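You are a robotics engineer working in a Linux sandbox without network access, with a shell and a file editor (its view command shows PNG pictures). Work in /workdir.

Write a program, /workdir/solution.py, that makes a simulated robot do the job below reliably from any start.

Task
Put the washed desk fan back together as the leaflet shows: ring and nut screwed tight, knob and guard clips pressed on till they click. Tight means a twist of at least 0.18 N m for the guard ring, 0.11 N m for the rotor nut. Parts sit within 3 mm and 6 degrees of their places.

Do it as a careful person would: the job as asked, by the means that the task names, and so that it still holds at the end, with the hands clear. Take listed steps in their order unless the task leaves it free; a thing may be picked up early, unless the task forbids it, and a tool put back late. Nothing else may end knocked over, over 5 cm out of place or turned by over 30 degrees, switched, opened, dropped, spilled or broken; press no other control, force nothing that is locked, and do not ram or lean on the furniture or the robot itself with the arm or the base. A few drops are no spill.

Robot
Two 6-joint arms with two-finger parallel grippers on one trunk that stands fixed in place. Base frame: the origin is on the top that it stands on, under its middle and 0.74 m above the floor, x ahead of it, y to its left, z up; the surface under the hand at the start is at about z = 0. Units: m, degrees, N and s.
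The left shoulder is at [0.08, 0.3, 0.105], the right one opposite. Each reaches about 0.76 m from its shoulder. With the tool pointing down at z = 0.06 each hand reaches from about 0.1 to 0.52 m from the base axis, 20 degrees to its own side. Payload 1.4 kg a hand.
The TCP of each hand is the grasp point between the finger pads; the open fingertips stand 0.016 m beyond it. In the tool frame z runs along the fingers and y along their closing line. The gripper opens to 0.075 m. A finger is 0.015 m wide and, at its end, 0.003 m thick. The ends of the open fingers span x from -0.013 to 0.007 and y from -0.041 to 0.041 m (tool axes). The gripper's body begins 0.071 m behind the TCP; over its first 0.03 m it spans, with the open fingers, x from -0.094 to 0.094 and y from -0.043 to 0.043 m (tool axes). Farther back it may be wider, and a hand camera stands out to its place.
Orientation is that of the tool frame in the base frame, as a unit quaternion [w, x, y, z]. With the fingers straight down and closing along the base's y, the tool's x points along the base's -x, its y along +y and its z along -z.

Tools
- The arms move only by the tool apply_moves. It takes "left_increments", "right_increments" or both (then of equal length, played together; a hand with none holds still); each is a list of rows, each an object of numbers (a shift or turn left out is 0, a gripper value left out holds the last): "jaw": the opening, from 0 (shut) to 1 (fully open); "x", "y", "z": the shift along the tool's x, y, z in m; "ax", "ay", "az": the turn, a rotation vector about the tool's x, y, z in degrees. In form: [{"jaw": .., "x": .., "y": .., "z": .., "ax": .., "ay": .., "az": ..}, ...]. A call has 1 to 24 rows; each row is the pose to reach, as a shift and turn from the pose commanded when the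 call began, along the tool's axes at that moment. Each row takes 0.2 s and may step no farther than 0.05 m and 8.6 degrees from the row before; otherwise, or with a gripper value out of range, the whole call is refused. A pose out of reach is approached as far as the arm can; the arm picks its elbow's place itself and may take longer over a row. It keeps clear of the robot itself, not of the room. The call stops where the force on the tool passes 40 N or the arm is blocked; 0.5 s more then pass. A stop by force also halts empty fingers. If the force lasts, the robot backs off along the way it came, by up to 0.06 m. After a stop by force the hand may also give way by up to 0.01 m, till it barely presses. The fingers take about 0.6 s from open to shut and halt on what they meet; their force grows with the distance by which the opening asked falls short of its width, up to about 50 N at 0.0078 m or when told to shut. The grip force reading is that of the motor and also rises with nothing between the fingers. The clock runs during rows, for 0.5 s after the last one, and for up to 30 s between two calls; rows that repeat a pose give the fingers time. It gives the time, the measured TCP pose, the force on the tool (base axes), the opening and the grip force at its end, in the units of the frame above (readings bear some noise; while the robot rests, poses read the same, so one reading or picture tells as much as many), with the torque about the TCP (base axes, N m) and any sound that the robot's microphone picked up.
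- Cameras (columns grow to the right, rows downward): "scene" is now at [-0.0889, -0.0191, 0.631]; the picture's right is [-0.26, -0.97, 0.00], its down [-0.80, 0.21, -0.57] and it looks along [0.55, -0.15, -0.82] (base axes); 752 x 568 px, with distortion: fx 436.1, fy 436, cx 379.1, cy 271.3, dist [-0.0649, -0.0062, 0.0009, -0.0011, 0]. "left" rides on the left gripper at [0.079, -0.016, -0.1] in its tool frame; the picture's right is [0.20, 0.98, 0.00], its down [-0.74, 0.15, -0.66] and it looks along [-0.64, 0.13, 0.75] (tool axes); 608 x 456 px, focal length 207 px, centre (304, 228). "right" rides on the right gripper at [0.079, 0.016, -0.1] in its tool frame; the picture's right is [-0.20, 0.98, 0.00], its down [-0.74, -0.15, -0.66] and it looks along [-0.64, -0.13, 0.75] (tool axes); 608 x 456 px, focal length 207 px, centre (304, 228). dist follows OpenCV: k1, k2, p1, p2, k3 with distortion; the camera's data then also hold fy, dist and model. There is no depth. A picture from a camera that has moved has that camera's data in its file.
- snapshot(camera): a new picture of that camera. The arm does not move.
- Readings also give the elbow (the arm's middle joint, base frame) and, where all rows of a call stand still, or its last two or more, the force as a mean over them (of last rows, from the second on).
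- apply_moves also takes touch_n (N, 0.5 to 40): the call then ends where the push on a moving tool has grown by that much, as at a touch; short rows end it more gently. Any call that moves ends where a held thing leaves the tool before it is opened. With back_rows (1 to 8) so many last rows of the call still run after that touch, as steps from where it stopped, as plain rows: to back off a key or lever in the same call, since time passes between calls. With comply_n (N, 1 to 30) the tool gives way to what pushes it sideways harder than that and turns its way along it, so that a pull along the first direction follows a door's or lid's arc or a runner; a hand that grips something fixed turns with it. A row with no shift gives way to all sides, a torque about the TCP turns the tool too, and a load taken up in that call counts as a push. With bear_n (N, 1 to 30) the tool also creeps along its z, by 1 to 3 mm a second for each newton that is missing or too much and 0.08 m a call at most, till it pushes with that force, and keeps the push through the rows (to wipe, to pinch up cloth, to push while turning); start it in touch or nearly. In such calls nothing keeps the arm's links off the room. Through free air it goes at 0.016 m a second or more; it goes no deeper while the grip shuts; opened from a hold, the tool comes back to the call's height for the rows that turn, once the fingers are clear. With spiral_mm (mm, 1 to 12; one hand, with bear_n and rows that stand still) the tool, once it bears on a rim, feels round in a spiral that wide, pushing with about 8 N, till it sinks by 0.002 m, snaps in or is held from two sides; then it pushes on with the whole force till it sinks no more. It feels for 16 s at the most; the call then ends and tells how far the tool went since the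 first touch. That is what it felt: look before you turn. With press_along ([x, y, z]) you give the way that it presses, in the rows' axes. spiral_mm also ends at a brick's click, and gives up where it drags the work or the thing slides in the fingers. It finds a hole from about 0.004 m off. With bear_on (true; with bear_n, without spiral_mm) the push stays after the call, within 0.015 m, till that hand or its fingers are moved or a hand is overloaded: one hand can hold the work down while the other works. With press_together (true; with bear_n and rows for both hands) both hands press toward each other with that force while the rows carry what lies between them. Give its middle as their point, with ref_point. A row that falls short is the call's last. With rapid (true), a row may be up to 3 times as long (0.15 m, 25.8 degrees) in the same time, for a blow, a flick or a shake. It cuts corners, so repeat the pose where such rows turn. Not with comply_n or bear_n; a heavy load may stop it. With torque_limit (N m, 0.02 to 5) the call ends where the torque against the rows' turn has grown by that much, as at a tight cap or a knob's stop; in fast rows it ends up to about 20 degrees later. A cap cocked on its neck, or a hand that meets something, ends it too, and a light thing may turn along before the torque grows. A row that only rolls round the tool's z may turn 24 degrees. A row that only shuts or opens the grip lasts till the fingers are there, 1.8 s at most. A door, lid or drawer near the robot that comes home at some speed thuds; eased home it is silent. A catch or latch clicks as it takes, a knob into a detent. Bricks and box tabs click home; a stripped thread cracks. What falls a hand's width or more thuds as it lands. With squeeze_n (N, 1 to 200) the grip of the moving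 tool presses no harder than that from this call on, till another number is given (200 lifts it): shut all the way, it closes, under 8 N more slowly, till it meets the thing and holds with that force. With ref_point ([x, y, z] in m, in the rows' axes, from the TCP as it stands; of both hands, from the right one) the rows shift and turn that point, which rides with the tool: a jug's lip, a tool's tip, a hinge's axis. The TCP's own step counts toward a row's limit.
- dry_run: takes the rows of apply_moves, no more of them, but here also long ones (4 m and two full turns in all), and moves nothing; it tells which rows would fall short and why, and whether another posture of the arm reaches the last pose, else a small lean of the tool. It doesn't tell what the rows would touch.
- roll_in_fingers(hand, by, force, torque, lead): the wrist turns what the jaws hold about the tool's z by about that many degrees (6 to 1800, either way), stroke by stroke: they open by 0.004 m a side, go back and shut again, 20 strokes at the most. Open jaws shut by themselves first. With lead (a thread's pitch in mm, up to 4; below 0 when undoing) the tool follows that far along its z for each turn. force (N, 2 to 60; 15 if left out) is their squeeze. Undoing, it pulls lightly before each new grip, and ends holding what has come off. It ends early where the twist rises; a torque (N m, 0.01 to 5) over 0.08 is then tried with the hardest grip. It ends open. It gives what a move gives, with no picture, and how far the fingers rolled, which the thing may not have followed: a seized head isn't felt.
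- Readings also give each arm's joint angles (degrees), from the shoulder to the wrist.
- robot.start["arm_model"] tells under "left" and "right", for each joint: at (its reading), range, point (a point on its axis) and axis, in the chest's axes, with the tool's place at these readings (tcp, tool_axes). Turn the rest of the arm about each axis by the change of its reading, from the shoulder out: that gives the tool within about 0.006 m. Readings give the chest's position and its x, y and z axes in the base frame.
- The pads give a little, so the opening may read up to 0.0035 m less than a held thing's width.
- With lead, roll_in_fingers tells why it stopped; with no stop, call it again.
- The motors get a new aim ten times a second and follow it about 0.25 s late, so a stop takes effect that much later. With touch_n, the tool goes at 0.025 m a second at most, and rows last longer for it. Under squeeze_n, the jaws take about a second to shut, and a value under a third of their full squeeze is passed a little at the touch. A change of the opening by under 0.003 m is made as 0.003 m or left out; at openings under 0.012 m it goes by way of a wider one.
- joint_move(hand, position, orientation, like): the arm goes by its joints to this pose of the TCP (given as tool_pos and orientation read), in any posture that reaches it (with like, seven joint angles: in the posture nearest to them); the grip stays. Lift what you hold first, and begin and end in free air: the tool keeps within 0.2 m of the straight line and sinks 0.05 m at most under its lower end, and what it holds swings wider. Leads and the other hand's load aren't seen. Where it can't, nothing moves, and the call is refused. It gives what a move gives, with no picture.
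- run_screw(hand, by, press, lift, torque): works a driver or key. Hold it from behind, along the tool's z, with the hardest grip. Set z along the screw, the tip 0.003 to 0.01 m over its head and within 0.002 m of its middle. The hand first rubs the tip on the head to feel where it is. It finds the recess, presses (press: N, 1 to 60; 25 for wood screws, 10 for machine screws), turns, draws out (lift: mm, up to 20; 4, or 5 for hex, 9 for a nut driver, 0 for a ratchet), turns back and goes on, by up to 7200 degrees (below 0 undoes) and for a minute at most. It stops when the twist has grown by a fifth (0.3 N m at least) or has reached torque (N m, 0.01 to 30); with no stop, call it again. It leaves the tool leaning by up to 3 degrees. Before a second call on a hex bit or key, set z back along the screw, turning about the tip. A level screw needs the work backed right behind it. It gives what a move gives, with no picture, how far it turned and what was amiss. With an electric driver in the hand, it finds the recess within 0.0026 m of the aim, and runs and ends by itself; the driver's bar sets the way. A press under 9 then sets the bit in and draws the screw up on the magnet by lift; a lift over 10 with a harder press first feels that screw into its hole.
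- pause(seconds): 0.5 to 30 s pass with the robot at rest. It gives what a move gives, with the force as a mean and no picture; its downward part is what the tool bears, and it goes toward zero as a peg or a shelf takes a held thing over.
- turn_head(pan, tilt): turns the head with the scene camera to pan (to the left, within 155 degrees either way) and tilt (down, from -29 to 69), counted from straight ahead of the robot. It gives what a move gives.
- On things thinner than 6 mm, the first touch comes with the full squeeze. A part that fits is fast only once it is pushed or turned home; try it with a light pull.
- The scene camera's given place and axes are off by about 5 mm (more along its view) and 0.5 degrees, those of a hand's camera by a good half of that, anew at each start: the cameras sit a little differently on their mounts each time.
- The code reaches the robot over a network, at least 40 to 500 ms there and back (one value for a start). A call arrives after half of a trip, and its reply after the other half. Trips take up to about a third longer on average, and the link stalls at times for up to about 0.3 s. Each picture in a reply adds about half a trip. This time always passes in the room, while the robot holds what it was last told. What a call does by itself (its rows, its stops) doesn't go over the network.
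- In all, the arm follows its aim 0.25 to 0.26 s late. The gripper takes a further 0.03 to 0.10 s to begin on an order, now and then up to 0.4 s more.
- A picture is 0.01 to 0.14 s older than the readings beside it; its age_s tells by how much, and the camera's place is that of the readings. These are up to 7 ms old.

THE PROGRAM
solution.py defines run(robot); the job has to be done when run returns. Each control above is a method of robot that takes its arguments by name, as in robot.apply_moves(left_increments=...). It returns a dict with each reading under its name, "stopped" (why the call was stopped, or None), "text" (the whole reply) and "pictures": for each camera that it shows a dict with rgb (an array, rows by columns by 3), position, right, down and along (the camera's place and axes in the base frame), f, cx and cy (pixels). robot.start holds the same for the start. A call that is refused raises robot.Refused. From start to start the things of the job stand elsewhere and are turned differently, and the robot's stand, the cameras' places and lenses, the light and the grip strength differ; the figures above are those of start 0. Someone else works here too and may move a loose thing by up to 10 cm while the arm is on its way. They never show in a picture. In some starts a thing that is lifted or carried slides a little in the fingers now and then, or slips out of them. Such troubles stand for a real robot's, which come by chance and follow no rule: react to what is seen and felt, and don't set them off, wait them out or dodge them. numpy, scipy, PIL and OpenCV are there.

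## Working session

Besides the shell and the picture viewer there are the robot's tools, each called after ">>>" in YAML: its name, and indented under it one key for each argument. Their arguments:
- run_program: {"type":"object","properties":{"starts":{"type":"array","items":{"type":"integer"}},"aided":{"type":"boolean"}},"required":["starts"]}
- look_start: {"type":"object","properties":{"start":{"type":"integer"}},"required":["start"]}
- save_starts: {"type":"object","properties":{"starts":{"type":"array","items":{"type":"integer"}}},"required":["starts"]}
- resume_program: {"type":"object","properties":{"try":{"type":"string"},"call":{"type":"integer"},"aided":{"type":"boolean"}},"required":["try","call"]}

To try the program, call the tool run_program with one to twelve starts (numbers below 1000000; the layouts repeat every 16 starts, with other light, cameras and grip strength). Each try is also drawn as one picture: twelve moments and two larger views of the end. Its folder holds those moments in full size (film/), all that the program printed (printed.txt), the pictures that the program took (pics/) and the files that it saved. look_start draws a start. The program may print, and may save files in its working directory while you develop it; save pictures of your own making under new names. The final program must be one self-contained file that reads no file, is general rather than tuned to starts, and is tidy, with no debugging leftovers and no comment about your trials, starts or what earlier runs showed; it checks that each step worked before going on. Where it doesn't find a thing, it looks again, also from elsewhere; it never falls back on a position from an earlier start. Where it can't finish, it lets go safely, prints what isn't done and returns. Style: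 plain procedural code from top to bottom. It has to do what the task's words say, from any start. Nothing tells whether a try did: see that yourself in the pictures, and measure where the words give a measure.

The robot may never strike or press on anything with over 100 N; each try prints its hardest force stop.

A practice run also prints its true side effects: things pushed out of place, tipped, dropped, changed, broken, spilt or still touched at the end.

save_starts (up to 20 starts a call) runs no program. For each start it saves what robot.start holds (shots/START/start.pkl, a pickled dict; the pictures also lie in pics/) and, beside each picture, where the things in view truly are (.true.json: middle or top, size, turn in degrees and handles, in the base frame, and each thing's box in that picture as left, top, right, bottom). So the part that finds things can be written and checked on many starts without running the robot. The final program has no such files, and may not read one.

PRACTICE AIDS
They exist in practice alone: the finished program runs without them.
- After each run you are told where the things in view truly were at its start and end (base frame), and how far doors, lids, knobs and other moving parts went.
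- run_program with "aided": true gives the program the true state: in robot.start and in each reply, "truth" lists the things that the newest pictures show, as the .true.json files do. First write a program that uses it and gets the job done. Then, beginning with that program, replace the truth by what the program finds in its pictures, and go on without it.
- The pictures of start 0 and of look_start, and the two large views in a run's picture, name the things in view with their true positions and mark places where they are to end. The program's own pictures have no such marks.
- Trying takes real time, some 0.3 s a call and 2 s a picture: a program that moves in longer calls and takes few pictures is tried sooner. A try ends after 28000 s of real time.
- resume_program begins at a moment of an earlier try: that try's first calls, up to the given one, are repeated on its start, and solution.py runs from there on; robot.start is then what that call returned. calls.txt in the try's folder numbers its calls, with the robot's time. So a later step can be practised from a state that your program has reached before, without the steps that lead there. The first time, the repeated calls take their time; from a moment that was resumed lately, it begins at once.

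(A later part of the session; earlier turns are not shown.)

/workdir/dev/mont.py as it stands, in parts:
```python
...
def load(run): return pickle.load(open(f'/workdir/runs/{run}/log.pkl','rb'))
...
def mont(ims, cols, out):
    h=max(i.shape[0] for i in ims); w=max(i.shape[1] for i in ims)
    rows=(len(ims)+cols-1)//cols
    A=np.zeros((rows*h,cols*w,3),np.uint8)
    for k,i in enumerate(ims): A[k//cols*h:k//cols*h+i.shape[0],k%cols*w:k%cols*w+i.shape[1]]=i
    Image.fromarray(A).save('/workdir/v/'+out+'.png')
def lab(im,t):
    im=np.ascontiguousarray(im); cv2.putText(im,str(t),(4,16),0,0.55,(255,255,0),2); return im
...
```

>>> run_program:
  starts: [96,97,98,99,100,101,102,103]
  aided: true

```text
start 96: the program ran to its end; ended at 85 s after 42 calls; force stops 0; side effects: none; picture: runs/030_start96/film.png
truly, at the start (base frame, m): desk fan body middle [0.319, -0.182, 0.084], turned 177.0 degrees; rear guard middle [0.379, 0.214, 0.036], turned -5.0 degrees; fan rotor middle [0.254, -0.429, 0.02], turned -55.0 degrees; front guard middle [0.397, -0.582, 0.029], turned -90.0 degrees; speed knob middle [0.16, 0.234, 0.008], turned -177.0 degrees; guard ring middle [0.454, -0.006, 0.011], turned 166.0 degrees; rotor nut middle [0.217, 0.205, 0.015], turned 7.0 degrees; guard clip middle [0.19, -0.029, 0.013], turned -86.0 degrees; guard clip middle [0.263, -0.015, 0.013], turned 134.0 degrees; guard clip middle [0.434, -0.431, 0.013], turned 179.0 degrees; guard clip middle [0.284, -0.596, 0.013], turned 58.0 degrees; daisy t-shirt middle [0.282, 0.437, 0.044], its own corners (two of the hem, then the upper outer ends) [[0.29, 0.343, 0.003], [0.264, 0.447, 0.002], [0.411, 0.356, 0.012], [0.223, 0.368, 0.001]], the middle of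 its top edge [0.314, 0.547, 0.005], 12% lying open; right fan tray middle [0.335, -0.515, 0.006], turned -90.0 degrees; left fan tray middle [0.335, 0.125, 0.006], turned -90.0 degrees
truly, at the end (base frame, m): desk fan body middle [0.319, -0.182, 0.084], turned 177.0 degrees; rear guard middle [0.379, 0.214, 0.036], turned -5.0 degrees; fan rotor middle [0.254, -0.429, 0.02], turned -55.0 degrees; front guard middle [0.397, -0.582, 0.029], turned -90.0 degrees; speed knob middle [0.16, 0.234, 0.008], turned -177.0 degrees; guard ring middle [0.454, -0.006, 0.011], turned 166.0 degrees; rotor nut middle [0.217, 0.205, 0.015], turned 7.0 degrees; guard clip middle [0.19, -0.029, 0.013], turned -86.0 degrees; guard clip middle [0.263, -0.015, 0.013], turned 134.0 degrees; guard clip middle [0.434, -0.431, 0.013], turned 179.0 degrees; guard clip middle [0.284, -0.596, 0.013], turned 58.0 degrees; daisy t-shirt middle [0.282, 0.437, 0.044], its own corners (two of the hem, then the upper outer ends) [[0.29, 0.343, 0.003], [0.264, 0.447, 0.002], [0.411, 0.356, 0.012], [0.223, 0.368, 0.001]], the middle of its top edge [0.314, 0.547, 0.005], 12% lying open; right fan tray middle [0.335, -0.515, 0.006], turned -90.0 degrees
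[159  38  88 175  83 156 167  48 145  93 173 118 181 178 139 126 209 267 272] 17.2

start 97: the program ran to its end; ended at 65 s after 42 calls; force stops 0; side effects: none; picture: runs/030_start97/film.png
truly, at the start (base frame, m): desk fan body middle [0.367, -0.091, 0.084], turned -105.0 degrees; rear guard middle [0.453, 0.274, 0.037], turned 89.0 degrees; fan rotor middle [0.254, -0.329, 0.02], turned -55.0 degrees; front guard middle [0.397, -0.482, 0.029], turned -90.0 degrees; speed knob middle [0.264, 0.343, 0.013], turned -144.0 degrees; guard ring middle [0.391, 0.104, 0.011], turned -122.0 degrees; rotor nut middle [0.243, 0.212, 0.015], turned 129.0 degrees; guard clip middle [0.197, 0.124, 0.013], turned 125.0 degrees; guard clip middle [0.235, 0.146, 0.013], turned 52.0 degrees; guard clip middle [0.27, -0.569, 0.013], turned 18.0 degrees; guard clip middle [0.211, -0.498, 0.013], turned 91.0 degrees; left fan tray middle [0.335, 0.225, 0.006], turned -90.0 degrees; right fan tray middle [0.335, -0.415, 0.006], turned -90.0 degrees; daisy t-shirt middle [0.282, 0.537, 0.044], its own corners (two of the hem, then the upper outer ends) [[0.29, 0.443, 0.003], [0.264, 0.547, 0.002], [0.411, 0.456, 0.012], [0.223, 0.468, 0.001]], the middle of its top edge [0.314, 0.647, 0.005], 12% lying open; desk fan leaflet middle [0.597, -0.095, 0.133], turned -90.0 degrees
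truly, at the end (base frame, m): desk fan body middle [0.367, -0.091, 0.084], turned -105.0 degrees; rear guard middle [0.453, 0.274, 0.037], turned 89.0 degrees; fan rotor middle [0.254, -0.329, 0.02], turned -55.0 degrees; front guard middle [0.397, -0.482, 0.029], turned -90.0 degrees; speed knob middle [0.264, 0.343, 0.013], turned -144.0 degrees; guard ring middle [0.391, 0.104, 0.011], turned -122.0 degrees; rotor nut middle [0.243, 0.212, 0.015], turned 129.0 degrees; guard clip middle [0.197, 0.124, 0.013], turned 125.0 degrees; guard clip middle [0.235, 0.146, 0.013], turned 52.0 degrees; guard clip middle [0.27, -0.569, 0.013], turned 18.0 degrees; guard clip middle [0.211, -0.498, 0.013], turned 91.0 degrees; daisy t-shirt middle [0.282, 0.537, 0.044], its own corners (two of the hem, then the upper outer ends) [[0.29, 0.443, 0.003], [0.264, 0.547, 0.002], [0.411, 0.456, 0.012], [0.223, 0.468, 0.001]], the middle of its top edge [0.314, 0.647, 0.005], 12% lying open; right fan tray middle [0.335, -0.415, 0.006], turned -90.0 degrees; left fan tray middle [0.335, 0.225, 0.006], turned -90.0 degrees
[133  55 103 116 106 145 124  47 230 172 230 248 181 174 239 133 130 150 153] 15.0

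start 98: the program ran to its end; ended at 67 s after 42 calls; force stops 0; side effects: none; picture: runs/030_start98/film.png
truly, at the start (base frame, m): desk fan body middle [0.399, -0.131, 0.084], turned 100.0 degrees; rear guard middle [0.457, 0.259, 0.036], turned -164.0 degrees; fan rotor middle [0.304, -0.379, 0.02], turned -55.0 degrees; front guard middle [0.447, -0.532, 0.029], turned -90.0 degrees; speed knob middle [0.492, 0.132, 0.013], turned 99.0 degrees; guard ring middle [0.462, 0.061, 0.011], turned -84.0 degrees; rotor nut middle [0.279, 0.17, 0.015], turned 98.0 degrees; guard clip middle [0.223, 0.213, 0.013], turned -129.0 degrees; guard clip middle [0.33, 0.235, 0.013], turned -33.0 degrees; guard clip middle [0.259, -0.545, 0.013], turned -134.0 degrees; guard clip middle [0.26, -0.6, 0.013], turned 126.0 degrees; left fan tray middle [0.36, 0.16, 0.006], turned -84.0 degrees; right fan tray middle [0.385, -0.465, 0.006], turned -90.0 degrees; daisy t-shirt middle [0.332, 0.487, 0.044], its own corners (two of the hem, then the upper outer ends) [[0.34, 0.393, 0.003], [0.314, 0.497, 0.002], [0.461, 0.406, 0.012], [0.273, 0.418, 0.001]], the middle of its top edge [0.364, 0.597, 0.005], 12% lying open; desk fan leaflet middle [0.647, -0.145, 0.133], turned -90.0 degrees
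truly, at the end (base frame, m): desk fan body middle [0.399, -0.131, 0.084], turned 100.0 degrees; rear guard middle [0.457, 0.259, 0.036], turned -164.0 degrees; fan rotor middle [0.304, -0.379, 0.02], turned -55.0 degrees; front guard middle [0.447, -0.532, 0.029], turned -90.0 degrees; speed knob middle [0.492, 0.132, 0.013], turned 99.0 degrees; guard ring middle [0.462, 0.061, 0.011], turned -84.0 degrees; rotor nut middle [0.279, 0.17, 0.015], turned 98.0 degrees; guard clip middle [0.223, 0.213, 0.013], turned -129.0 degrees; guard clip middle [0.33, 0.235, 0.013], turned -33.0 degrees; guard clip middle [0.259, -0.545, 0.013], turned -134.0 degrees; guard clip middle [0.26, -0.6, 0.013], turned 126.0 degrees; daisy t-shirt middle [0.332, 0.487, 0.044], its own corners (two of the hem, then the upper outer ends) [[0.34, 0.393, 0.003], [0.314, 0.497, 0.002], [0.461, 0.406, 0.012], [0.273, 0.418, 0.001]], the middle of its top edge [0.364, 0.597, 0.005], 12% lying open; right fan tray middle [0.385, -0.465, 0.006], turned -90.0 degrees
[165  84 148 253 156 205 217  82 256 192 214 338 262 204 257 133 177 231 223] 16.2

start 99: the program ran to its end; ended at 70 s after 42 calls; force stops 0; side effects: none; picture: runs/030_start99/film.png
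truly, at the start (base frame, m): desk fan body middle [0.422, -0.052, 0.084], turned -90.0 degrees; rear guard middle [0.376, 0.378, 0.036], turned -179.0 degrees; fan rotor middle [0.304, -0.279, 0.02], turned -55.0 degrees; front guard middle [0.447, -0.432, 0.029], turned -90.0 degrees; speed knob middle [0.245, 0.217, 0.013], turned -8.0 degrees; guard ring middle [0.475, 0.165, 0.011], turned -90.0 degrees; rotor nut middle [0.407, 0.185, 0.015], turned -52.0 degrees; guard clip middle [0.202, 0.264, 0.007], turned 85.0 degrees; guard clip middle [0.329, 0.165, 0.013], turned 155.0 degrees; guard clip middle [0.464, -0.311, 0.013], turned 121.0 degrees; guard clip middle [0.327, -0.431, 0.013], turned -129.0 degrees; left fan tray middle [0.385, 0.275, 0.006], turned -90.0 degrees; right fan tray middle [0.385, -0.365, 0.006], turned -90.0 degrees; daisy t-shirt middle [0.332, 0.587, 0.044], its own corners (two of the hem, then the upper outer ends) [[0.34, 0.493, 0.003], [0.314, 0.597, 0.002], [0.461, 0.506, 0.012], [0.273, 0.518, 0.001]], the middle of its top edge [0.364, 0.697, 0.005], 12% lying open; desk fan leaflet middle [0.647, -0.045, 0.133], turned -90.0 degrees
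truly, at the end (base frame, m): desk fan body middle [0.422, -0.052, 0.084], turned -90.0 degrees; rear guard middle [0.376, 0.378, 0.036], turned -179.0 degrees; fan rotor middle [0.304, -0.279, 0.02], turned -55.0 degrees; front guard middle [0.447, -0.432, 0.029], turned -90.0 degrees; speed knob middle [0.245, 0.217, 0.013], turned -8.0 degrees; guard ring middle [0.475, 0.165, 0.011], turned -90.0 degrees; rotor nut middle [0.407, 0.185, 0.015], turned -52.0 degrees; guard clip middle [0.202, 0.264, 0.007], turned 85.0 degrees; guard clip middle [0.329, 0.165, 0.013], turned 155.0 degrees; guard clip middle [0.464, -0.311, 0.013], turned 121.0 degrees; guard clip middle [0.327, -0.431, 0.013], turned -129.0 degrees; daisy t-shirt middle [0.332, 0.587, 0.044], its own corners (two of the hem, then the upper outer ends) [[0.34, 0.493, 0.003], [0.314, 0.597, 0.002], [0.461, 0.506, 0.012], [0.273, 0.518, 0.001]], the middle of its top edge [0.364, 0.697, 0.005], 12% lying open; right fan tray middle [0.385, -0.365, 0.006], turned -90.0 degrees; left fan tray middle [0.385, 0.275, 0.006], turned -90.0 degrees
[180 180 135 339 215 269 198 147 250 176 226 283 230 255 281 157 317 328 332] 15.7

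start 100: the program ran to its end; ended at 67 s after 42 calls; force stops 0; side effects: none; picture: runs/030_start100/film.png
truly, at the start (base frame, m): desk fan body middle [0.391, 0.175, 0.084], turned 87.0 degrees; rear guard middle [0.42, 0.571, 0.036], turned 18.0 degrees; fan rotor middle [0.304, -0.079, 0.02], turned -55.0 degrees; front guard middle [0.447, -0.232, 0.029], turned -90.0 degrees; speed knob middle [0.27, 0.328, 0.013], turned 0.0 degrees; guard ring middle [0.451, 0.375, 0.011], turned -16.0 degrees; rotor nut middle [0.344, 0.414, 0.015], turned -117.0 degrees; guard clip middle [0.245, 0.544, 0.013], turned -123.0 degrees; guard clip middle [0.304, 0.321, 0.013], turned 86.0 degrees; guard clip middle [0.211, -0.231, 0.008], turned -179.0 degrees; guard clip middle [0.517, -0.113, 0.013], turned 96.0 degrees; right fan tray middle [0.385, -0.165, 0.006], turned -90.0 degrees; left fan tray middle [0.385, 0.475, 0.006], turned -90.0 degrees; desk fan leaflet middle [0.647, 0.155, 0.133], turned -90.0 degrees
truly, at the end (base frame, m): desk fan body middle [0.391, 0.175, 0.084], turned 87.0 degrees; rear guard middle [0.42, 0.571, 0.036], turned 18.0 degrees; fan rotor middle [0.304, -0.079, 0.02], turned -55.0 degrees; front guard middle [0.447, -0.232, 0.029], turned -90.0 degrees; speed knob middle [0.27, 0.328, 0.013], turned 0.0 degrees; guard ring middle [0.451, 0.375, 0.011], turned -16.0 degrees; rotor nut middle [0.344, 0.414, 0.015], turned -117.0 degrees; guard clip middle [0.304, 0.321, 0.013], turned 86.0 degrees; guard clip middle [0.211, -0.231, 0.008], turned -179.0 degrees; guard clip middle [0.517, -0.113, 0.013], turned 96.0 degrees; left fan tray middle [0.385, 0.475, 0.006], turned -90.0 degrees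; daisy t-shirt middle [0.332, 0.787, 0.044], its own corners (two of the hem, then the upper outer ends) [[0.34, 0.693, 0.003], [0.314, 0.797, 0.002], [0.461, 0.706, 0.012], [0.273, 0.718, 0.001]], the middle of its top edge [0.364, 0.897, 0.005], 12% lying open
[102  75 122 119 125 128 137  97 155  76 115 226 119 182 170  57 286 197 278] 10.1

start 101: the program ran to its end; ended at 67 s after 42 calls; force stops 0; side effects: none; picture: runs/030_start101/film.png
truly, at the start (base frame, m): desk fan body middle [0.412, 0.202, 0.084], turned -83.0 degrees; rear guard middle [0.443, 0.537, 0.036], turned -90.0 degrees; fan rotor middle [0.304, -0.079, 0.02], turned -55.0 degrees; front guard middle [0.447, -0.232, 0.029], turned -90.0 degrees; speed knob middle [0.268, 0.444, 0.013], turned -163.0 degrees; guard ring middle [0.477, 0.337, 0.011], turned -118.0 degrees; rotor nut middle [0.415, 0.358, 0.015], turned -86.0 degrees; guard clip middle [0.368, 0.385, 0.013], turned 19.0 degrees; guard clip middle [0.306, 0.355, 0.013], turned 169.0 degrees; guard clip middle [0.458, -0.09, 0.013], turned -23.0 degrees; guard clip middle [0.245, -0.217, 0.013], turned 23.0 degrees; right fan tray middle [0.385, -0.165, 0.006], turned -90.0 degrees; left fan tray middle [0.385, 0.475, 0.006], turned -90.0 degrees; desk fan leaflet middle [0.647, 0.155, 0.133], turned -90.0 degrees
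truly, at the end (base frame, m): desk fan body middle [0.412, 0.202, 0.084], turned -83.0 degrees; rear guard middle [0.443, 0.537, 0.036], turned -90.0 degrees; fan rotor middle [0.304, -0.079, 0.02], turned -55.0 degrees; front guard middle [0.447, -0.232, 0.029], turned -90.0 degrees; guard ring middle [0.477, 0.337, 0.011], turned -118.0 degrees; rotor nut middle [0.415, 0.358, 0.015], turned -86.0 degrees; guard clip middle [0.368, 0.385, 0.013], turned 19.0 degrees; guard clip middle [0.306, 0.355, 0.013], turned 169.0 degrees; guard clip middle [0.458, -0.09, 0.013], turned -23.0 degrees; guard clip middle [0.245, -0.217, 0.013], turned 23.0 degrees; left fan tray middle [0.385, 0.475, 0.006], turned -90.0 degrees; daisy t-shirt middle [0.332, 0.787, 0.044], its own corners (two of the hem, then the upper outer ends) [[0.34, 0.693, 0.003], [0.314, 0.797, 0.002], [0.461, 0.706, 0.012], [0.273, 0.718, 0.001]], the middle of its top edge [0.364, 0.897, 0.005], 12% lying open
[224 209 278 286 257 221 315 219 124  65 107 120  78 137 108  45 179 121 172] 9.4

start 102: the program ran to its end; ended at 63 s after 42 calls; force stops 0; side effects: none; picture: runs/030_start102/film.png
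truly, at the start (base frame, m): desk fan body middle [0.42, -0.087, 0.084], turned 90.0 degrees; rear guard middle [0.398, 0.289, 0.036], turned -91.0 degrees; fan rotor middle [0.304, -0.379, 0.02], turned -55.0 degrees; front guard middle [0.447, -0.532, 0.029], turned -90.0 degrees; speed knob middle [0.447, 0.155, 0.013], turned 129.0 degrees; guard ring middle [0.433, 0.078, 0.011], turned 33.0 degrees; rotor nut middle [0.512, 0.136, 0.015], turned -95.0 degrees; guard clip middle [0.332, 0.166, 0.013], turned -81.0 degrees; guard clip middle [0.253, 0.218, 0.013], turned 56.0 degrees; guard clip middle [0.238, -0.608, 0.013], turned -178.0 degrees; guard clip middle [0.279, -0.548, 0.013], turned 7.0 degrees; left fan tray middle [0.385, 0.175, 0.006], turned -90.0 degrees; right fan tray middle [0.385, -0.465, 0.006], turned -90.0 degrees; daisy t-shirt middle [0.332, 0.487, 0.044], its own corners (two of the hem, then the upper outer ends) [[0.34, 0.393, 0.003], [0.314, 0.497, 0.002], [0.461, 0.406, 0.012], [0.273, 0.418, 0.001]], the middle of its top edge [0.364, 0.597, 0.005], 12% lying open; desk fan leaflet middle [0.648, -0.164, 0.133], turned -90.0 degrees
truly, at the end (base frame, m): desk fan body middle [0.42, -0.087, 0.084], turned 90.0 degrees; rear guard middle [0.398, 0.289, 0.036], turned -91.0 degrees; fan rotor middle [0.304, -0.379, 0.02], turned -55.0 degrees; front guard middle [0.447, -0.532, 0.029], turned -90.0 degrees; speed knob middle [0.447, 0.155, 0.013], turned 129.0 degrees; guard ring middle [0.433, 0.078, 0.011], turned 33.0 degrees; rotor nut middle [0.512, 0.136, 0.015], turned -95.0 degrees; guard clip middle [0.332, 0.166, 0.013], turned -81.0 degrees; guard clip middle [0.253, 0.218, 0.013], turned 56.0 degrees; guard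 clip middle [0.238, -0.608, 0.013], turned -178.0 degrees; guard clip middle [0.279, -0.548, 0.013], turned 7.0 degrees; daisy t-shirt middle [0.332, 0.487, 0.044], its own corners (two of the hem, then the upper outer ends) [[0.34, 0.393, 0.003], [0.314, 0.497, 0.002], [0.461, 0.406, 0.012], [0.273, 0.418, 0.001]], the middle of its top edge [0.364, 0.597, 0.005], 12% lying open; right fan tray middle [0.385, -0.465, 0.006], turned -90.0 degrees
[128  50 108 160  68 153 168  36 209 288 354 372 281 266 349 290 182 277 279] 10.1

start 103: the program ran to its end; ended at 72 s after 42 calls; force stops 0; side effects: none; picture: runs/030_start103/film.png
truly, at the start (base frame, m): desk fan body middle [0.41, 0.186, 0.084], turned -88.0 degrees; rear guard middle [0.449, 0.523, 0.036], turned -6.0 degrees; fan rotor middle [0.304, -0.079, 0.02], turned -55.0 degrees; front guard middle [0.447, -0.232, 0.029], turned -90.0 degrees; speed knob middle [0.253, 0.551, 0.013], turned 30.0 degrees; guard ring middle [0.475, 0.365, 0.011], turned -90.0 degrees; rotor nut middle [0.41, 0.386, 0.015], turned 18.0 degrees; guard clip middle [0.321, 0.453, 0.013], turned -171.0 degrees; guard clip middle [0.388, 0.297, 0.008], turned 40.0 degrees; guard clip middle [0.243, -0.316, 0.013], turned 16.0 degrees; guard clip middle [0.482, -0.12, 0.013], turned 16.0 degrees; right fan tray middle [0.385, -0.165, 0.006], turned -90.0 degrees; left fan tray middle [0.385, 0.475, 0.006], turned -90.0 degrees; desk fan leaflet middle [0.647, 0.155, 0.133], turned -90.0 degrees
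truly, at the end (base frame, m): desk fan body middle [0.41, 0.186, 0.084], turned -88.0 degrees; rear guard middle [0.449, 0.523, 0.036], turned -6.0 degrees; fan rotor middle [0.304, -0.079, 0.02], turned -55.0 degrees; front guard middle [0.447, -0.232, 0.029], turned -90.0 degrees; speed knob middle [0.253, 0.551, 0.013], turned 30.0 degrees; guard ring middle [0.475, 0.365, 0.011], turned -90.0 degrees; rotor nut middle [0.41, 0.386, 0.015], turned 18.0 degrees; guard clip middle [0.388, 0.297, 0.008], turned 40.0 degrees; guard clip middle [0.243, -0.316, 0.013], turned 16.0 degrees; guard clip middle [0.482, -0.12, 0.013], turned 16.0 degrees; left fan tray middle [0.385, 0.475, 0.006], turned -90.0 degrees; daisy t-shirt middle [0.332, 0.787, 0.044], its own corners (two of the hem, then the upper outer ends) [[0.34, 0.693, 0.003], [0.314, 0.797, 0.002], [0.461, 0.706, 0.012], [0.273, 0.718, 0.001]], the middle of its top edge [0.364, 0.897, 0.005], 12% lying open
[242 195 253 335 294 232 315 198 177  98 135 238 141 225 212  85 300 204 296] 14.6
```

```bash
df -h /workdir | tail -1; du -sh /workdir/runs
```

```text
/dev/vda        252G  3.1G   79G   4% /
1.2G	/workdir/runs
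```

>>> run_program:
  starts: [104,105,106,107,108,109,110,111]
  aided: true

```text
start 104: the program ran to its end; ended at 76 s after 42 calls; force stops 0; side effects: none; picture: runs/031_start104/film.png
truly, at the start (base frame, m): desk fan body middle [0.364, -0.055, 0.084], turned -95.0 degrees; rear guard middle [0.429, 0.293, 0.036], turned 109.0 degrees; fan rotor middle [0.254, -0.329, 0.02], turned -55.0 degrees; front guard middle [0.397, -0.482, 0.029], turned -90.0 degrees; speed knob middle [0.227, 0.215, 0.013], turned -168.0 degrees; guard ring middle [0.392, 0.124, 0.011], turned 171.0 degrees; rotor nut middle [0.272, 0.222, 0.015], turned 80.0 degrees; guard clip middle [0.329, 0.154, 0.013], turned 82.0 degrees; guard clip middle [0.198, 0.108, 0.013], turned -157.0 degrees; guard clip middle [0.271, -0.564, 0.013], turned 148.0 degrees; guard clip middle [0.225, -0.594, 0.008], turned 138.0 degrees; left fan tray middle [0.335, 0.225, 0.006], turned -90.0 degrees; right fan tray middle [0.335, -0.415, 0.006], turned -90.0 degrees; daisy t-shirt middle [0.282, 0.537, 0.044], its own corners (two of the hem, then the upper outer ends) [[0.29, 0.443, 0.003], [0.264, 0.547, 0.002], [0.411, 0.456, 0.012], [0.223, 0.468, 0.001]], the middle of its top edge [0.314, 0.647, 0.005], 12% lying open; desk fan leaflet middle [0.597, -0.095, 0.133], turned -90.0 degrees
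truly, at the end (base frame, m): desk fan body middle [0.364, -0.055, 0.084], turned -95.0 degrees; rear guard middle [0.429, 0.293, 0.036], turned 109.0 degrees; fan rotor middle [0.254, -0.329, 0.02], turned -55.0 degrees; front guard middle [0.397, -0.482, 0.029], turned -90.0 degrees; speed knob middle [0.227, 0.215, 0.013], turned -168.0 degrees; guard ring middle [0.392, 0.124, 0.011], turned 171.0 degrees; rotor nut middle [0.272, 0.222, 0.015], turned 80.0 degrees; guard clip middle [0.329, 0.154, 0.013], turned 82.0 degrees; guard clip middle [0.198, 0.108, 0.013], turned -157.0 degrees; guard clip middle [0.271, -0.564, 0.013], turned 148.0 degrees; guard clip middle [0.225, -0.594, 0.008], turned 138.0 degrees; daisy t-shirt middle [0.282, 0.537, 0.044], its own corners (two of the hem, then the upper outer ends) [[0.29, 0.443, 0.003], [0.264, 0.547, 0.002], [0.411, 0.456, 0.012], [0.223, 0.468, 0.001]], the middle of its top edge [0.314, 0.647, 0.005], 12% lying open; right fan tray middle [0.335, -0.415, 0.006], turned -90.0 degrees; left fan tray middle [0.335, 0.225, 0.006], turned -90.0 degrees
[190  87 163 227 177 229 219 110 206 139 202 184 151 164 184  95 160 178 166] 17.5

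start 105: the program ran to its end; ended at 67 s after 42 calls; force stops 0; side effects: none; picture: runs/031_start105/film.png
truly, at the start (base frame, m): desk fan body middle [0.409, -0.045, 0.084], turned -81.0 degrees; rear guard middle [0.371, 0.378, 0.036], turned 87.0 degrees; fan rotor middle [0.304, -0.279, 0.02], turned -55.0 degrees; front guard middle [0.447, -0.432, 0.029], turned -90.0 degrees; speed knob middle [0.238, 0.224, 0.013], turned 77.0 degrees; guard ring middle [0.5, 0.086, 0.006], turned -31.0 degrees; rotor nut middle [0.4, 0.18, 0.015], turned 170.0 degrees; guard clip middle [0.213, 0.339, 0.013], turned -178.0 degrees; guard clip middle [0.244, 0.281, 0.013], turned 8.0 degrees; guard clip middle [0.504, -0.287, 0.013], turned 3.0 degrees; guard clip middle [0.301, -0.494, 0.013], turned -70.0 degrees; left fan tray middle [0.357, 0.294, 0.006], turned -83.0 degrees; right fan tray middle [0.385, -0.365, 0.006], turned -90.0 degrees; daisy t-shirt middle [0.332, 0.587, 0.044], its own corners (two of the hem, then the upper outer ends) [[0.34, 0.493, 0.003], [0.314, 0.597, 0.002], [0.461, 0.506, 0.012], [0.273, 0.518, 0.001]], the middle of its top edge [0.364, 0.697, 0.005], 12% lying open; desk fan leaflet middle [0.647, -0.045, 0.133], turned -90.0 degrees
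truly, at the end (base frame, m): desk fan body middle [0.409, -0.045, 0.084], turned -81.0 degrees; rear guard middle [0.371, 0.378, 0.036], turned 87.0 degrees; fan rotor middle [0.304, -0.279, 0.02], turned -55.0 degrees; front guard middle [0.447, -0.432, 0.029], turned -90.0 degrees; speed knob middle [0.238, 0.224, 0.013], turned 77.0 degrees; guard ring middle [0.5, 0.086, 0.006], turned -31.0 degrees; rotor nut middle [0.4, 0.18, 0.015], turned 170.0 degrees; guard clip middle [0.213, 0.339, 0.013], turned -178.0 degrees; guard clip middle [0.244, 0.281, 0.013], turned 8.0 degrees; guard clip middle [0.504, -0.287, 0.013], turned 3.0 degrees; guard clip middle [0.301, -0.494, 0.013], turned -70.0 degrees; daisy t-shirt middle [0.332, 0.587, 0.044], its own corners (two of the hem, then the upper outer ends) [[0.34, 0.493, 0.003], [0.314, 0.597, 0.002], [0.461, 0.506, 0.012], [0.273, 0.518, 0.001]], the middle of its top edge [0.364, 0.697, 0.005], 12% lying open; right fan tray middle [0.385, -0.365, 0.006], turned -90.0 degrees; left fan tray middle [0.357, 0.294, 0.006], turned -83.0 degrees
[201 189 236 271 208 314 233 155 249 204 269 284 237 275 297 164 313 330 321] 20.1

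start 106: the program ran to its end; ended at 64 s after 42 calls; force stops 0; side effects: none; picture: runs/031_start106/film.png
truly, at the start (base frame, m): desk fan body middle [0.423, -0.152, 0.084], turned -82.0 degrees; rear guard middle [0.441, 0.268, 0.036], turned -99.0 degrees; fan rotor middle [0.304, -0.379, 0.02], turned -55.0 degrees; front guard middle [0.447, -0.532, 0.029], turned -90.0 degrees; speed knob middle [0.217, -0.002, 0.008], turned 21.0 degrees; guard ring middle [0.498, -0.014, 0.006], turned 117.0 degrees; rotor nut middle [0.261, 0.268, 0.015], turned -10.0 degrees; guard clip middle [0.213, 0.151, 0.008], turned -59.0 degrees; guard clip middle [0.287, 0.133, 0.013], turned -9.0 degrees; guard clip middle [0.239, -0.654, 0.007], turned -174.0 degrees; guard clip middle [0.276, -0.658, 0.007], turned -1.0 degrees; left fan tray middle [0.385, 0.175, 0.006], turned -90.0 degrees; right fan tray middle [0.385, -0.465, 0.006], turned -90.0 degrees; daisy t-shirt middle [0.332, 0.487, 0.044], its own corners (two of the hem, then the upper outer ends) [[0.34, 0.393, 0.003], [0.314, 0.497, 0.002], [0.461, 0.406, 0.012], [0.273, 0.418, 0.001]], the middle of its top edge [0.364, 0.597, 0.005], 12% lying open; desk fan leaflet middle [0.647, -0.145, 0.133], turned -90.0 degrees
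truly, at the end (base frame, m): desk fan body middle [0.423, -0.152, 0.084], turned -82.0 degrees; rear guard middle [0.441, 0.268, 0.036], turned -99.0 degrees; fan rotor middle [0.304, -0.379, 0.02], turned -55.0 degrees; front guard middle [0.447, -0.532, 0.029], turned -90.0 degrees; speed knob middle [0.217, -0.002, 0.008], turned 21.0 degrees; guard ring middle [0.498, -0.014, 0.006], turned 117.0 degrees; rotor nut middle [0.261, 0.268, 0.015], turned -10.0 degrees; guard clip middle [0.213, 0.151, 0.008], turned -59.0 degrees; guard clip middle [0.287, 0.133, 0.013], turned -9.0 degrees; guard clip middle [0.239, -0.654, 0.007], turned -174.0 degrees; guard clip middle [0.276, -0.658, 0.007], turned -1.0 degrees; daisy t-shirt middle [0.332, 0.487, 0.044], its own corners (two of the hem, then the upper outer ends) [[0.34, 0.393, 0.003], [0.314, 0.497, 0.002], [0.461, 0.406, 0.012], [0.273, 0.418, 0.001]], the middle of its top edge [0.364, 0.597, 0.005], 12% lying open; right fan tray middle [0.385, -0.465, 0.006], turned -90.0 degrees
[193  90 122 250 174 217 161  73 188  98 138 146 165 153 159  83 175 205 202] 11.6

start 107: the program ran to its end; ended at 81 s after 42 calls; force stops 0; side effects: none; picture: runs/031_start107/film.png
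truly, at the start (base frame, m): desk fan body middle [0.394, -0.112, 0.084], turned 72.0 degrees; rear guard middle [0.383, 0.27, 0.036], turned -85.0 degrees; fan rotor middle [0.304, -0.379, 0.02], turned -55.0 degrees; front guard middle [0.447, -0.532, 0.029], turned -90.0 degrees; speed knob middle [0.509, 0.153, 0.013], turned -125.0 degrees; guard ring middle [0.483, 0.068, 0.011], turned -39.0 degrees; rotor nut middle [0.442, 0.137, 0.015], turned 177.0 degrees; guard clip middle [0.237, 0.274, 0.013], turned 167.0 degrees; guard clip middle [0.384, 0.156, 0.013], turned -125.0 degrees; guard clip middle [0.214, -0.502, 0.008], turned -4.0 degrees; guard clip middle [0.318, -0.553, 0.013], turned 32.0 degrees; left fan tray middle [0.374, 0.185, 0.006], turned -86.0 degrees; right fan tray middle [0.385, -0.465, 0.006], turned -90.0 degrees; daisy t-shirt middle [0.332, 0.487, 0.044], its own corners (two of the hem, then the upper outer ends) [[0.34, 0.393, 0.003], [0.314, 0.497, 0.002], [0.461, 0.406, 0.012], [0.273, 0.418, 0.001]], the middle of its top edge [0.364, 0.597, 0.005], 12% lying open; desk fan leaflet middle [0.647, -0.145, 0.133], turned -90.0 degrees
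truly, at the end (base frame, m): desk fan body middle [0.394, -0.112, 0.084], turned 72.0 degrees; rear guard middle [0.383, 0.27, 0.036], turned -85.0 degrees; fan rotor middle [0.304, -0.379, 0.02], turned -55.0 degrees; front guard middle [0.447, -0.532, 0.029], turned -90.0 degrees; speed knob middle [0.509, 0.153, 0.013], turned -125.0 degrees; guard ring middle [0.483, 0.068, 0.011], turned -39.0 degrees; rotor nut middle [0.442, 0.137, 0.015], turned 177.0 degrees; guard clip middle [0.237, 0.274, 0.013], turned 167.0 degrees; guard clip middle [0.384, 0.156, 0.013], turned -125.0 degrees; guard clip middle [0.214, -0.502, 0.008], turned -4.0 degrees; guard clip middle [0.318, -0.553, 0.013], turned 32.0 degrees; daisy t-shirt middle [0.332, 0.487, 0.044], its own corners (two of the hem, then the upper outer ends) [[0.34, 0.393, 0.003], [0.314, 0.497, 0.002], [0.461, 0.406, 0.012], [0.273, 0.418, 0.001]], the middle of its top edge [0.364, 0.597, 0.005], 12% lying open; right fan tray middle [0.385, -0.465, 0.006], turned -90.0 degrees
[172  73 128 210 132 181 197  69 259 240 322 352 341 264 322 243 240 329 334] 21.7

start 108: the program ran to its end; ended at 65 s after 42 calls; force stops 0; side effects: none; picture: runs/031_start108/film.png
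truly, at the start (base frame, m): desk fan body middle [0.427, -0.057, 0.084], turned -87.0 degrees; rear guard middle [0.458, 0.343, 0.036], turned -57.0 degrees; fan rotor middle [0.304, -0.279, 0.02], turned -55.0 degrees; front guard middle [0.447, -0.432, 0.029], turned -90.0 degrees; speed knob middle [0.244, 0.142, 0.013], turned -44.0 degrees; guard ring middle [0.462, 0.154, 0.011], turned -91.0 degrees; rotor nut middle [0.309, 0.183, 0.015], turned 62.0 degrees; guard clip middle [0.232, 0.33, 0.013], turned 83.0 degrees; guard clip middle [0.232, 0.296, 0.013], turned 53.0 degrees; guard clip middle [0.318, -0.462, 0.013], turned 32.0 degrees; guard clip middle [0.31, -0.412, 0.013], turned 25.0 degrees; left fan tray middle [0.374, 0.265, 0.006], turned -91.0 degrees; right fan tray middle [0.385, -0.365, 0.006], turned -90.0 degrees; daisy t-shirt middle [0.332, 0.587, 0.044], its own corners (two of the hem, then the upper outer ends) [[0.34, 0.493, 0.003], [0.314, 0.597, 0.002], [0.461, 0.506, 0.012], [0.273, 0.518, 0.001]], the middle of its top edge [0.364, 0.697, 0.005], 12% lying open; desk fan leaflet middle [0.647, -0.045, 0.133], turned -90.0 degrees
truly, at the end (base frame, m): desk fan body middle [0.427, -0.057, 0.084], turned -87.0 degrees; rear guard middle [0.458, 0.343, 0.036], turned -57.0 degrees; fan rotor middle [0.304, -0.279, 0.02], turned -55.0 degrees; front guard middle [0.447, -0.432, 0.029], turned -90.0 degrees; speed knob middle [0.244, 0.142, 0.013], turned -44.0 degrees; guard ring middle [0.462, 0.154, 0.011], turned -91.0 degrees; rotor nut middle [0.309, 0.183, 0.015], turned 62.0 degrees; guard clip middle [0.232, 0.33, 0.013], turned 83.0 degrees; guard clip middle [0.232, 0.296, 0.013], turned 53.0 degrees; guard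 clip middle [0.318, -0.462, 0.013], turned 32.0 degrees; guard clip middle [0.31, -0.412, 0.013], turned 25.0 degrees; daisy t-shirt middle [0.332, 0.587, 0.044], its own corners (two of the hem, then the upper outer ends) [[0.34, 0.493, 0.003], [0.314, 0.597, 0.002], [0.461, 0.506, 0.012], [0.273, 0.518, 0.001]], the middle of its top edge [0.364, 0.697, 0.005], 12% lying open; right fan tray middle [0.385, -0.365, 0.006], turned -90.0 degrees; left fan tray middle [0.374, 0.265, 0.006], turned -91.0 degrees
[157 193 170 348 196 218 207 187 149 141 182 148 122 169 182 100 212 253 250] 21.0

start 109: the program ran to its end; ended at 66 s after 42 calls; force stops 0; side effects: none; picture: runs/031_start109/film.png
truly, at the start (base frame, m): desk fan body middle [0.419, 0.2, 0.084], turned -88.0 degrees; rear guard middle [0.443, 0.537, 0.036], turned -90.0 degrees; fan rotor middle [0.304, -0.079, 0.02], turned -55.0 degrees; front guard middle [0.447, -0.232, 0.029], turned -90.0 degrees; speed knob middle [0.385, 0.343, 0.013], turned 114.0 degrees; guard ring middle [0.475, 0.365, 0.011], turned -90.0 degrees; rotor nut middle [0.339, 0.391, 0.015], turned 90.0 degrees; guard clip middle [0.261, 0.461, 0.013], turned -66.0 degrees; guard clip middle [0.22, 0.298, 0.008], turned -55.0 degrees; guard clip middle [0.212, -0.313, 0.008], turned 132.0 degrees; guard clip middle [0.335, -0.222, 0.013], turned -56.0 degrees; right fan tray middle [0.385, -0.165, 0.006], turned -90.0 degrees; left fan tray middle [0.385, 0.475, 0.006], turned -90.0 degrees; desk fan leaflet middle [0.647, 0.155, 0.133], turned -90.0 degrees
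truly, at the end (base frame, m): desk fan body middle [0.419, 0.2, 0.084], turned -88.0 degrees; rear guard middle [0.443, 0.537, 0.036], turned -90.0 degrees; fan rotor middle [0.304, -0.079, 0.02], turned -55.0 degrees; front guard middle [0.447, -0.232, 0.029], turned -90.0 degrees; speed knob middle [0.385, 0.343, 0.013], turned 114.0 degrees; guard ring middle [0.475, 0.365, 0.011], turned -90.0 degrees; rotor nut middle [0.339, 0.391, 0.015], turned 90.0 degrees; guard clip middle [0.22, 0.298, 0.008], turned -55.0 degrees; guard clip middle [0.212, -0.313, 0.008], turned 132.0 degrees; guard clip middle [0.335, -0.222, 0.013], turned -56.0 degrees; left fan tray middle [0.385, 0.475, 0.006], turned -90.0 degrees; daisy t-shirt middle [0.332, 0.787, 0.044], its own corners (two of the hem, then the upper outer ends) [[0.34, 0.693, 0.003], [0.314, 0.797, 0.002], [0.461, 0.706, 0.012], [0.273, 0.718, 0.001]], the middle of its top edge [0.364, 0.897, 0.005], 12% lying open
[227 198 250 287 300 235 321 195 231  71 126 294 174 296 172  73 326 247 314] 17.2

start 110: the program ran to its end; ended at 64 s after 42 calls; force stops 0; side effects: none; picture: runs/031_start110/film.png
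truly, at the start (base frame, m): desk fan body middle [0.415, 0.162, 0.084], turned -93.0 degrees; rear guard middle [0.492, 0.547, 0.036], turned -37.0 degrees; fan rotor middle [0.304, -0.079, 0.02], turned -55.0 degrees; front guard middle [0.447, -0.232, 0.029], turned -90.0 degrees; guard ring middle [0.451, 0.372, 0.011], turned 85.0 degrees; rotor nut middle [0.321, 0.36, 0.015], turned -23.0 degrees; guard clip middle [0.263, 0.297, 0.008], turned 14.0 degrees; guard clip middle [0.296, 0.401, 0.013], turned 89.0 degrees; guard clip middle [0.211, -0.334, 0.008], turned -108.0 degrees; guard clip middle [0.254, -0.215, 0.013], turned -64.0 degrees; right fan tray middle [0.385, -0.165, 0.006], turned -90.0 degrees; left fan tray middle [0.385, 0.475, 0.006], turned -90.0 degrees; desk fan leaflet middle [0.647, 0.155, 0.133], turned -90.0 degrees
truly, at the end (base frame, m): desk fan body middle [0.415, 0.162, 0.084], turned -93.0 degrees; rear guard middle [0.492, 0.547, 0.036], turned -37.0 degrees; fan rotor middle [0.304, -0.079, 0.02], turned -55.0 degrees; front guard middle [0.447, -0.232, 0.029], turned -90.0 degrees; guard ring middle [0.451, 0.372, 0.011], turned 85.0 degrees; rotor nut middle [0.321, 0.36, 0.015], turned -23.0 degrees; guard clip middle [0.263, 0.297, 0.008], turned 14.0 degrees; guard clip middle [0.296, 0.401, 0.013], turned 89.0 degrees; guard clip middle [0.211, -0.334, 0.008], turned -108.0 degrees; guard clip middle [0.254, -0.215, 0.013], turned -64.0 degrees; left fan tray middle [0.385, 0.475, 0.006], turned -90.0 degrees; daisy t-shirt middle [0.332, 0.787, 0.044], its own corners (two of the hem, then the upper outer ends) [[0.34, 0.693, 0.003], [0.314, 0.797, 0.002], [0.461, 0.706, 0.012], [0.273, 0.718, 0.001]],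 the middle of its top edge [0.364, 0.897, 0.005], 12% lying open
[232 176 248 241 290 216 230 177 176  77 144 296 120 213 143  76 268 183 256] 20.4

start 111: the program ran to its end; ended at 65 s after 42 calls; force stops 0; side effects: none; picture: runs/031_start111/film.png
truly, at the start (base frame, m): desk fan body middle [0.422, -0.08, 0.084], turned 95.0 degrees; rear guard middle [0.365, 0.378, 0.036], turned 2.0 degrees; fan rotor middle [0.292, -0.298, 0.02], turned -53.0 degrees; front guard middle [0.44, -0.446, 0.029], turned -88.0 degrees; speed knob middle [0.376, 0.168, 0.013], turned -88.0 degrees; guard ring middle [0.442, 0.164, 0.011], turned -74.0 degrees; rotor nut middle [0.301, 0.137, 0.015], turned -35.0 degrees; guard clip middle [0.24, 0.128, 0.013], turned 4.0 degrees; guard clip middle [0.269, 0.245, 0.013], turned -86.0 degrees; guard clip middle [0.317, -0.532, 0.013], turned -37.0 degrees; left fan tray middle [0.368, 0.272, 0.006], turned -87.0 degrees; right fan tray middle [0.376, -0.381, 0.006], turned -88.0 degrees; daisy t-shirt middle [0.332, 0.587, 0.044], its own corners (two of the hem, then the upper outer ends) [[0.34, 0.493, 0.003], [0.314, 0.597, 0.002], [0.461, 0.506, 0.012], [0.273, 0.518, 0.001]], the middle of its top edge [0.364, 0.697, 0.005], 12% lying open; desk fan leaflet middle [0.647, -0.045, 0.133], turned -90.0 degrees
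truly, at the end (base frame, m): desk fan body middle [0.422, -0.08, 0.084], turned 95.0 degrees; rear guard middle [0.365, 0.378, 0.036], turned 2.0 degrees; fan rotor middle [0.292, -0.298, 0.02], turned -53.0 degrees; front guard middle [0.44, -0.446, 0.029], turned -88.0 degrees; speed knob middle [0.376, 0.168, 0.013], turned -88.0 degrees; guard ring middle [0.442, 0.164, 0.011], turned -74.0 degrees; rotor nut middle [0.301, 0.137, 0.015], turned -35.0 degrees; guard clip middle [0.24, 0.128, 0.013], turned 4.0 degrees; guard clip middle [0.269, 0.245, 0.013], turned -86.0 degrees; guard clip middle [0.229, -0.466, 0.013], turned -118.0 degrees; guard clip middle [0.317, -0.532, 0.013], turned -37.0 degrees; daisy t-shirt middle [0.332, 0.587, 0.044], its own corners (two of the hem, then the upper outer ends) [[0.34, 0.493, 0.003], [0.314, 0.597, 0.002], [0.461, 0.506, 0.012], [0.273, 0.518, 0.001]], the middle of its top edge [0.364, 0.697, 0.005], 12% lying open; right fan tray middle [0.376, -0.381, 0.006], turned -88.0 degrees; left fan tray middle [0.368, 0.272, 0.006], turned -87.0 degrees
[227 238 269 424 242 353 349 260 210 182 261 211 213 247 294 180 253 292 291] 16.8
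```

```bash
cd /workdir; cat > dev/sv.py <<'E'
import sys; sys.path.insert(0,'/workdir/dev')
from devlib import *
import mont
def load_survey(n):
    a,s,now,views,cnt,T=pickle.load(open(sorted(glob.glob(f'/workdir/runs/*_start{n}/survey.pkl'))[-1],'rb'))
    ARM.update(a); STAND.update(s); NOW.update(now); WORLD.clear(); return views,cnt,T
if __name__=='__main__':
    ims=[]
    for n in range(96,112):
        V,c,T=load_survey(n); ims.append(mont.lab(cv2.resize(V[-1]['rgb'],(470,355),interpolation=cv2.INTER_AREA),str(n)))
    mont.mont(ims,4,'a')
E
python dev/sv.py; cat dev/mont.py
```

```text
import sys, pickle, numpy as np, cv2
from PIL import Image
def load(run): return pickle.load(open(f'/workdir/runs/{run}/log.pkl','rb'))
def pic(L,i):
    p=L[i][1]['pictures']; return list(p.values())[0]
def mont(ims, cols, out):
    h=max(i.shape[0] for i in ims); w=max(i.shape[1] for i in ims)
    rows=(len(ims)+cols-1)//cols
    A=np.zeros((rows*h,cols*w,3),np.uint8)
    for k,i in enumerate(ims): A[k//cols*h:k//cols*h+i.shape[0],k%cols*w:k%cols*w+i.shape[1]]=i
    Image.fromarray(A).save('/workdir/v/'+out+'.png')
def lab(im,t):
    im=np.ascontiguousarray(im); cv2.putText(im,str(t),(4,16),0,0.55,(255,255,0),2); return im
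def crop(im,cx,cy,w,h,s):
    M=np.array([[s,0,-(cx-w/2+.5)*s+s-.5],[0,s,-(cy-h/2+.5)*s+s-.5]],float)
    return cv2.warpAffine(im,M,(int(w*s),int(h*s)),flags=cv2.INTER_CUBIC)
if __name__=='__main__':
    L=load(sys.argv[1]); idx=[int(a) for a in sys.argv[4:]]
    mont([lab(pic(L,i)['rgb'][::-1,::-1] if pic(L,i)['rgb'].shape[0]<500 else pic(L,i)['rgb'].copy(),i) for i in idx],int(sys.argv[3]),sys.argv[2])
```

View /workdir/v/a.png

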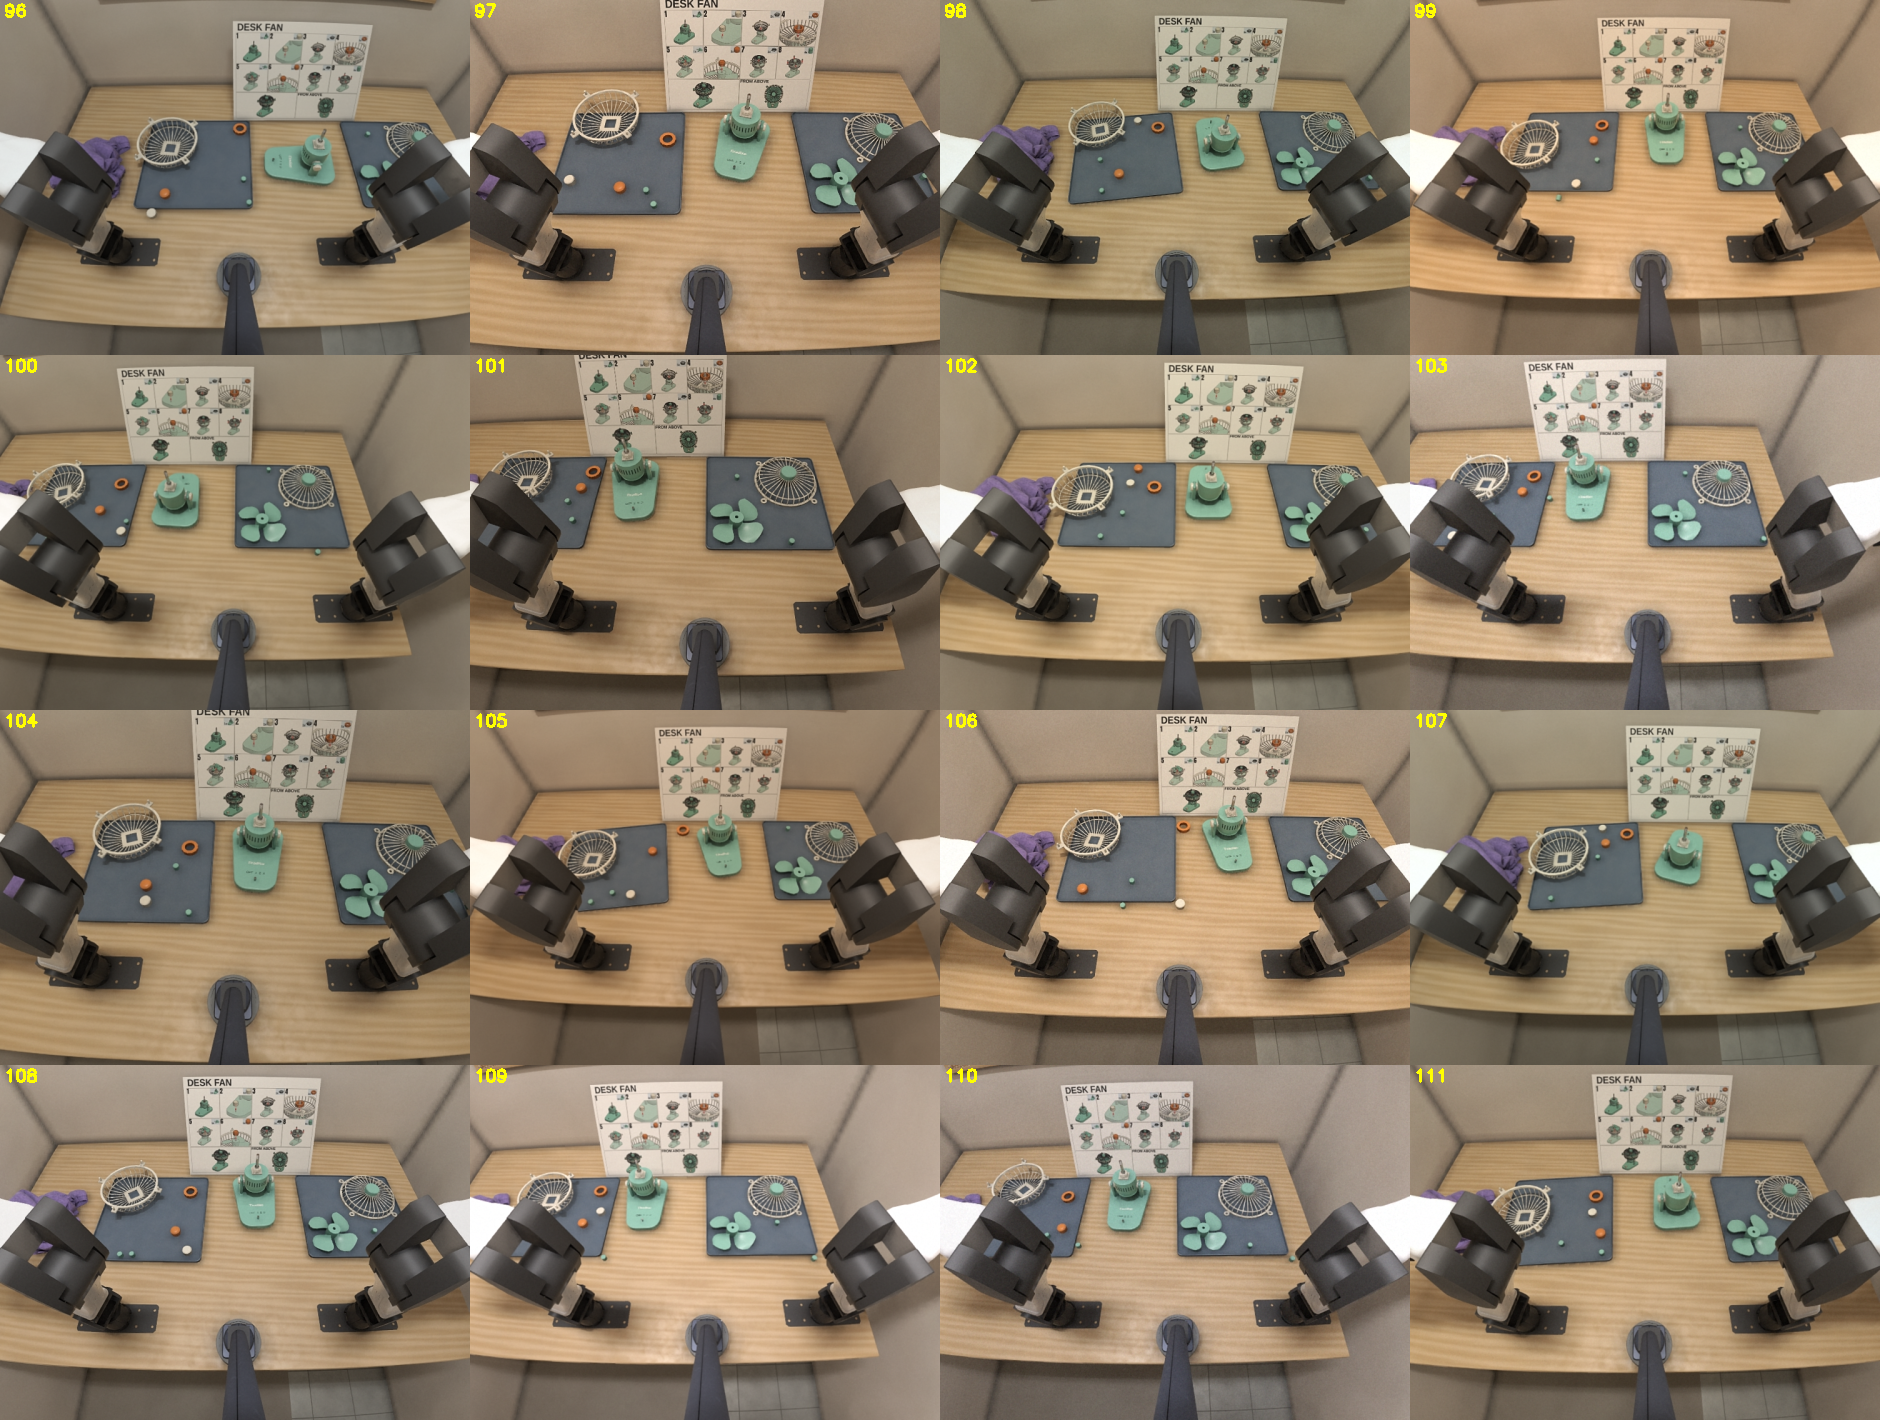

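```bash
cd /workdir; python - <<'E'
import sys; sys.path.insert(0,'dev')
from sv import *
V,c,T=load_survey(106)
mont.mont([mont.lab(cv2.resize(v['rgb'][::-1,::-1] if v['name']!='scene' else v['rgb'],(380,285),interpolation=cv2.INTER_AREA),k) for k,v in enumerate(V)],5,'a')
for h in HANDS: print(ARM[h]['range']/DEG)
E
```

```text
[[-148.  173.]
 [ -88.  118.]
 [   2.  175.]
 [ -88.   88.]
 [   2.  178.]
 [-118.  118.]]
[[-148.  173.]
 [ -88.  118.]
 [   2.  175.]
 [ -88.   88.]
 [   2.  178.]
 [-118.  118.]]
```

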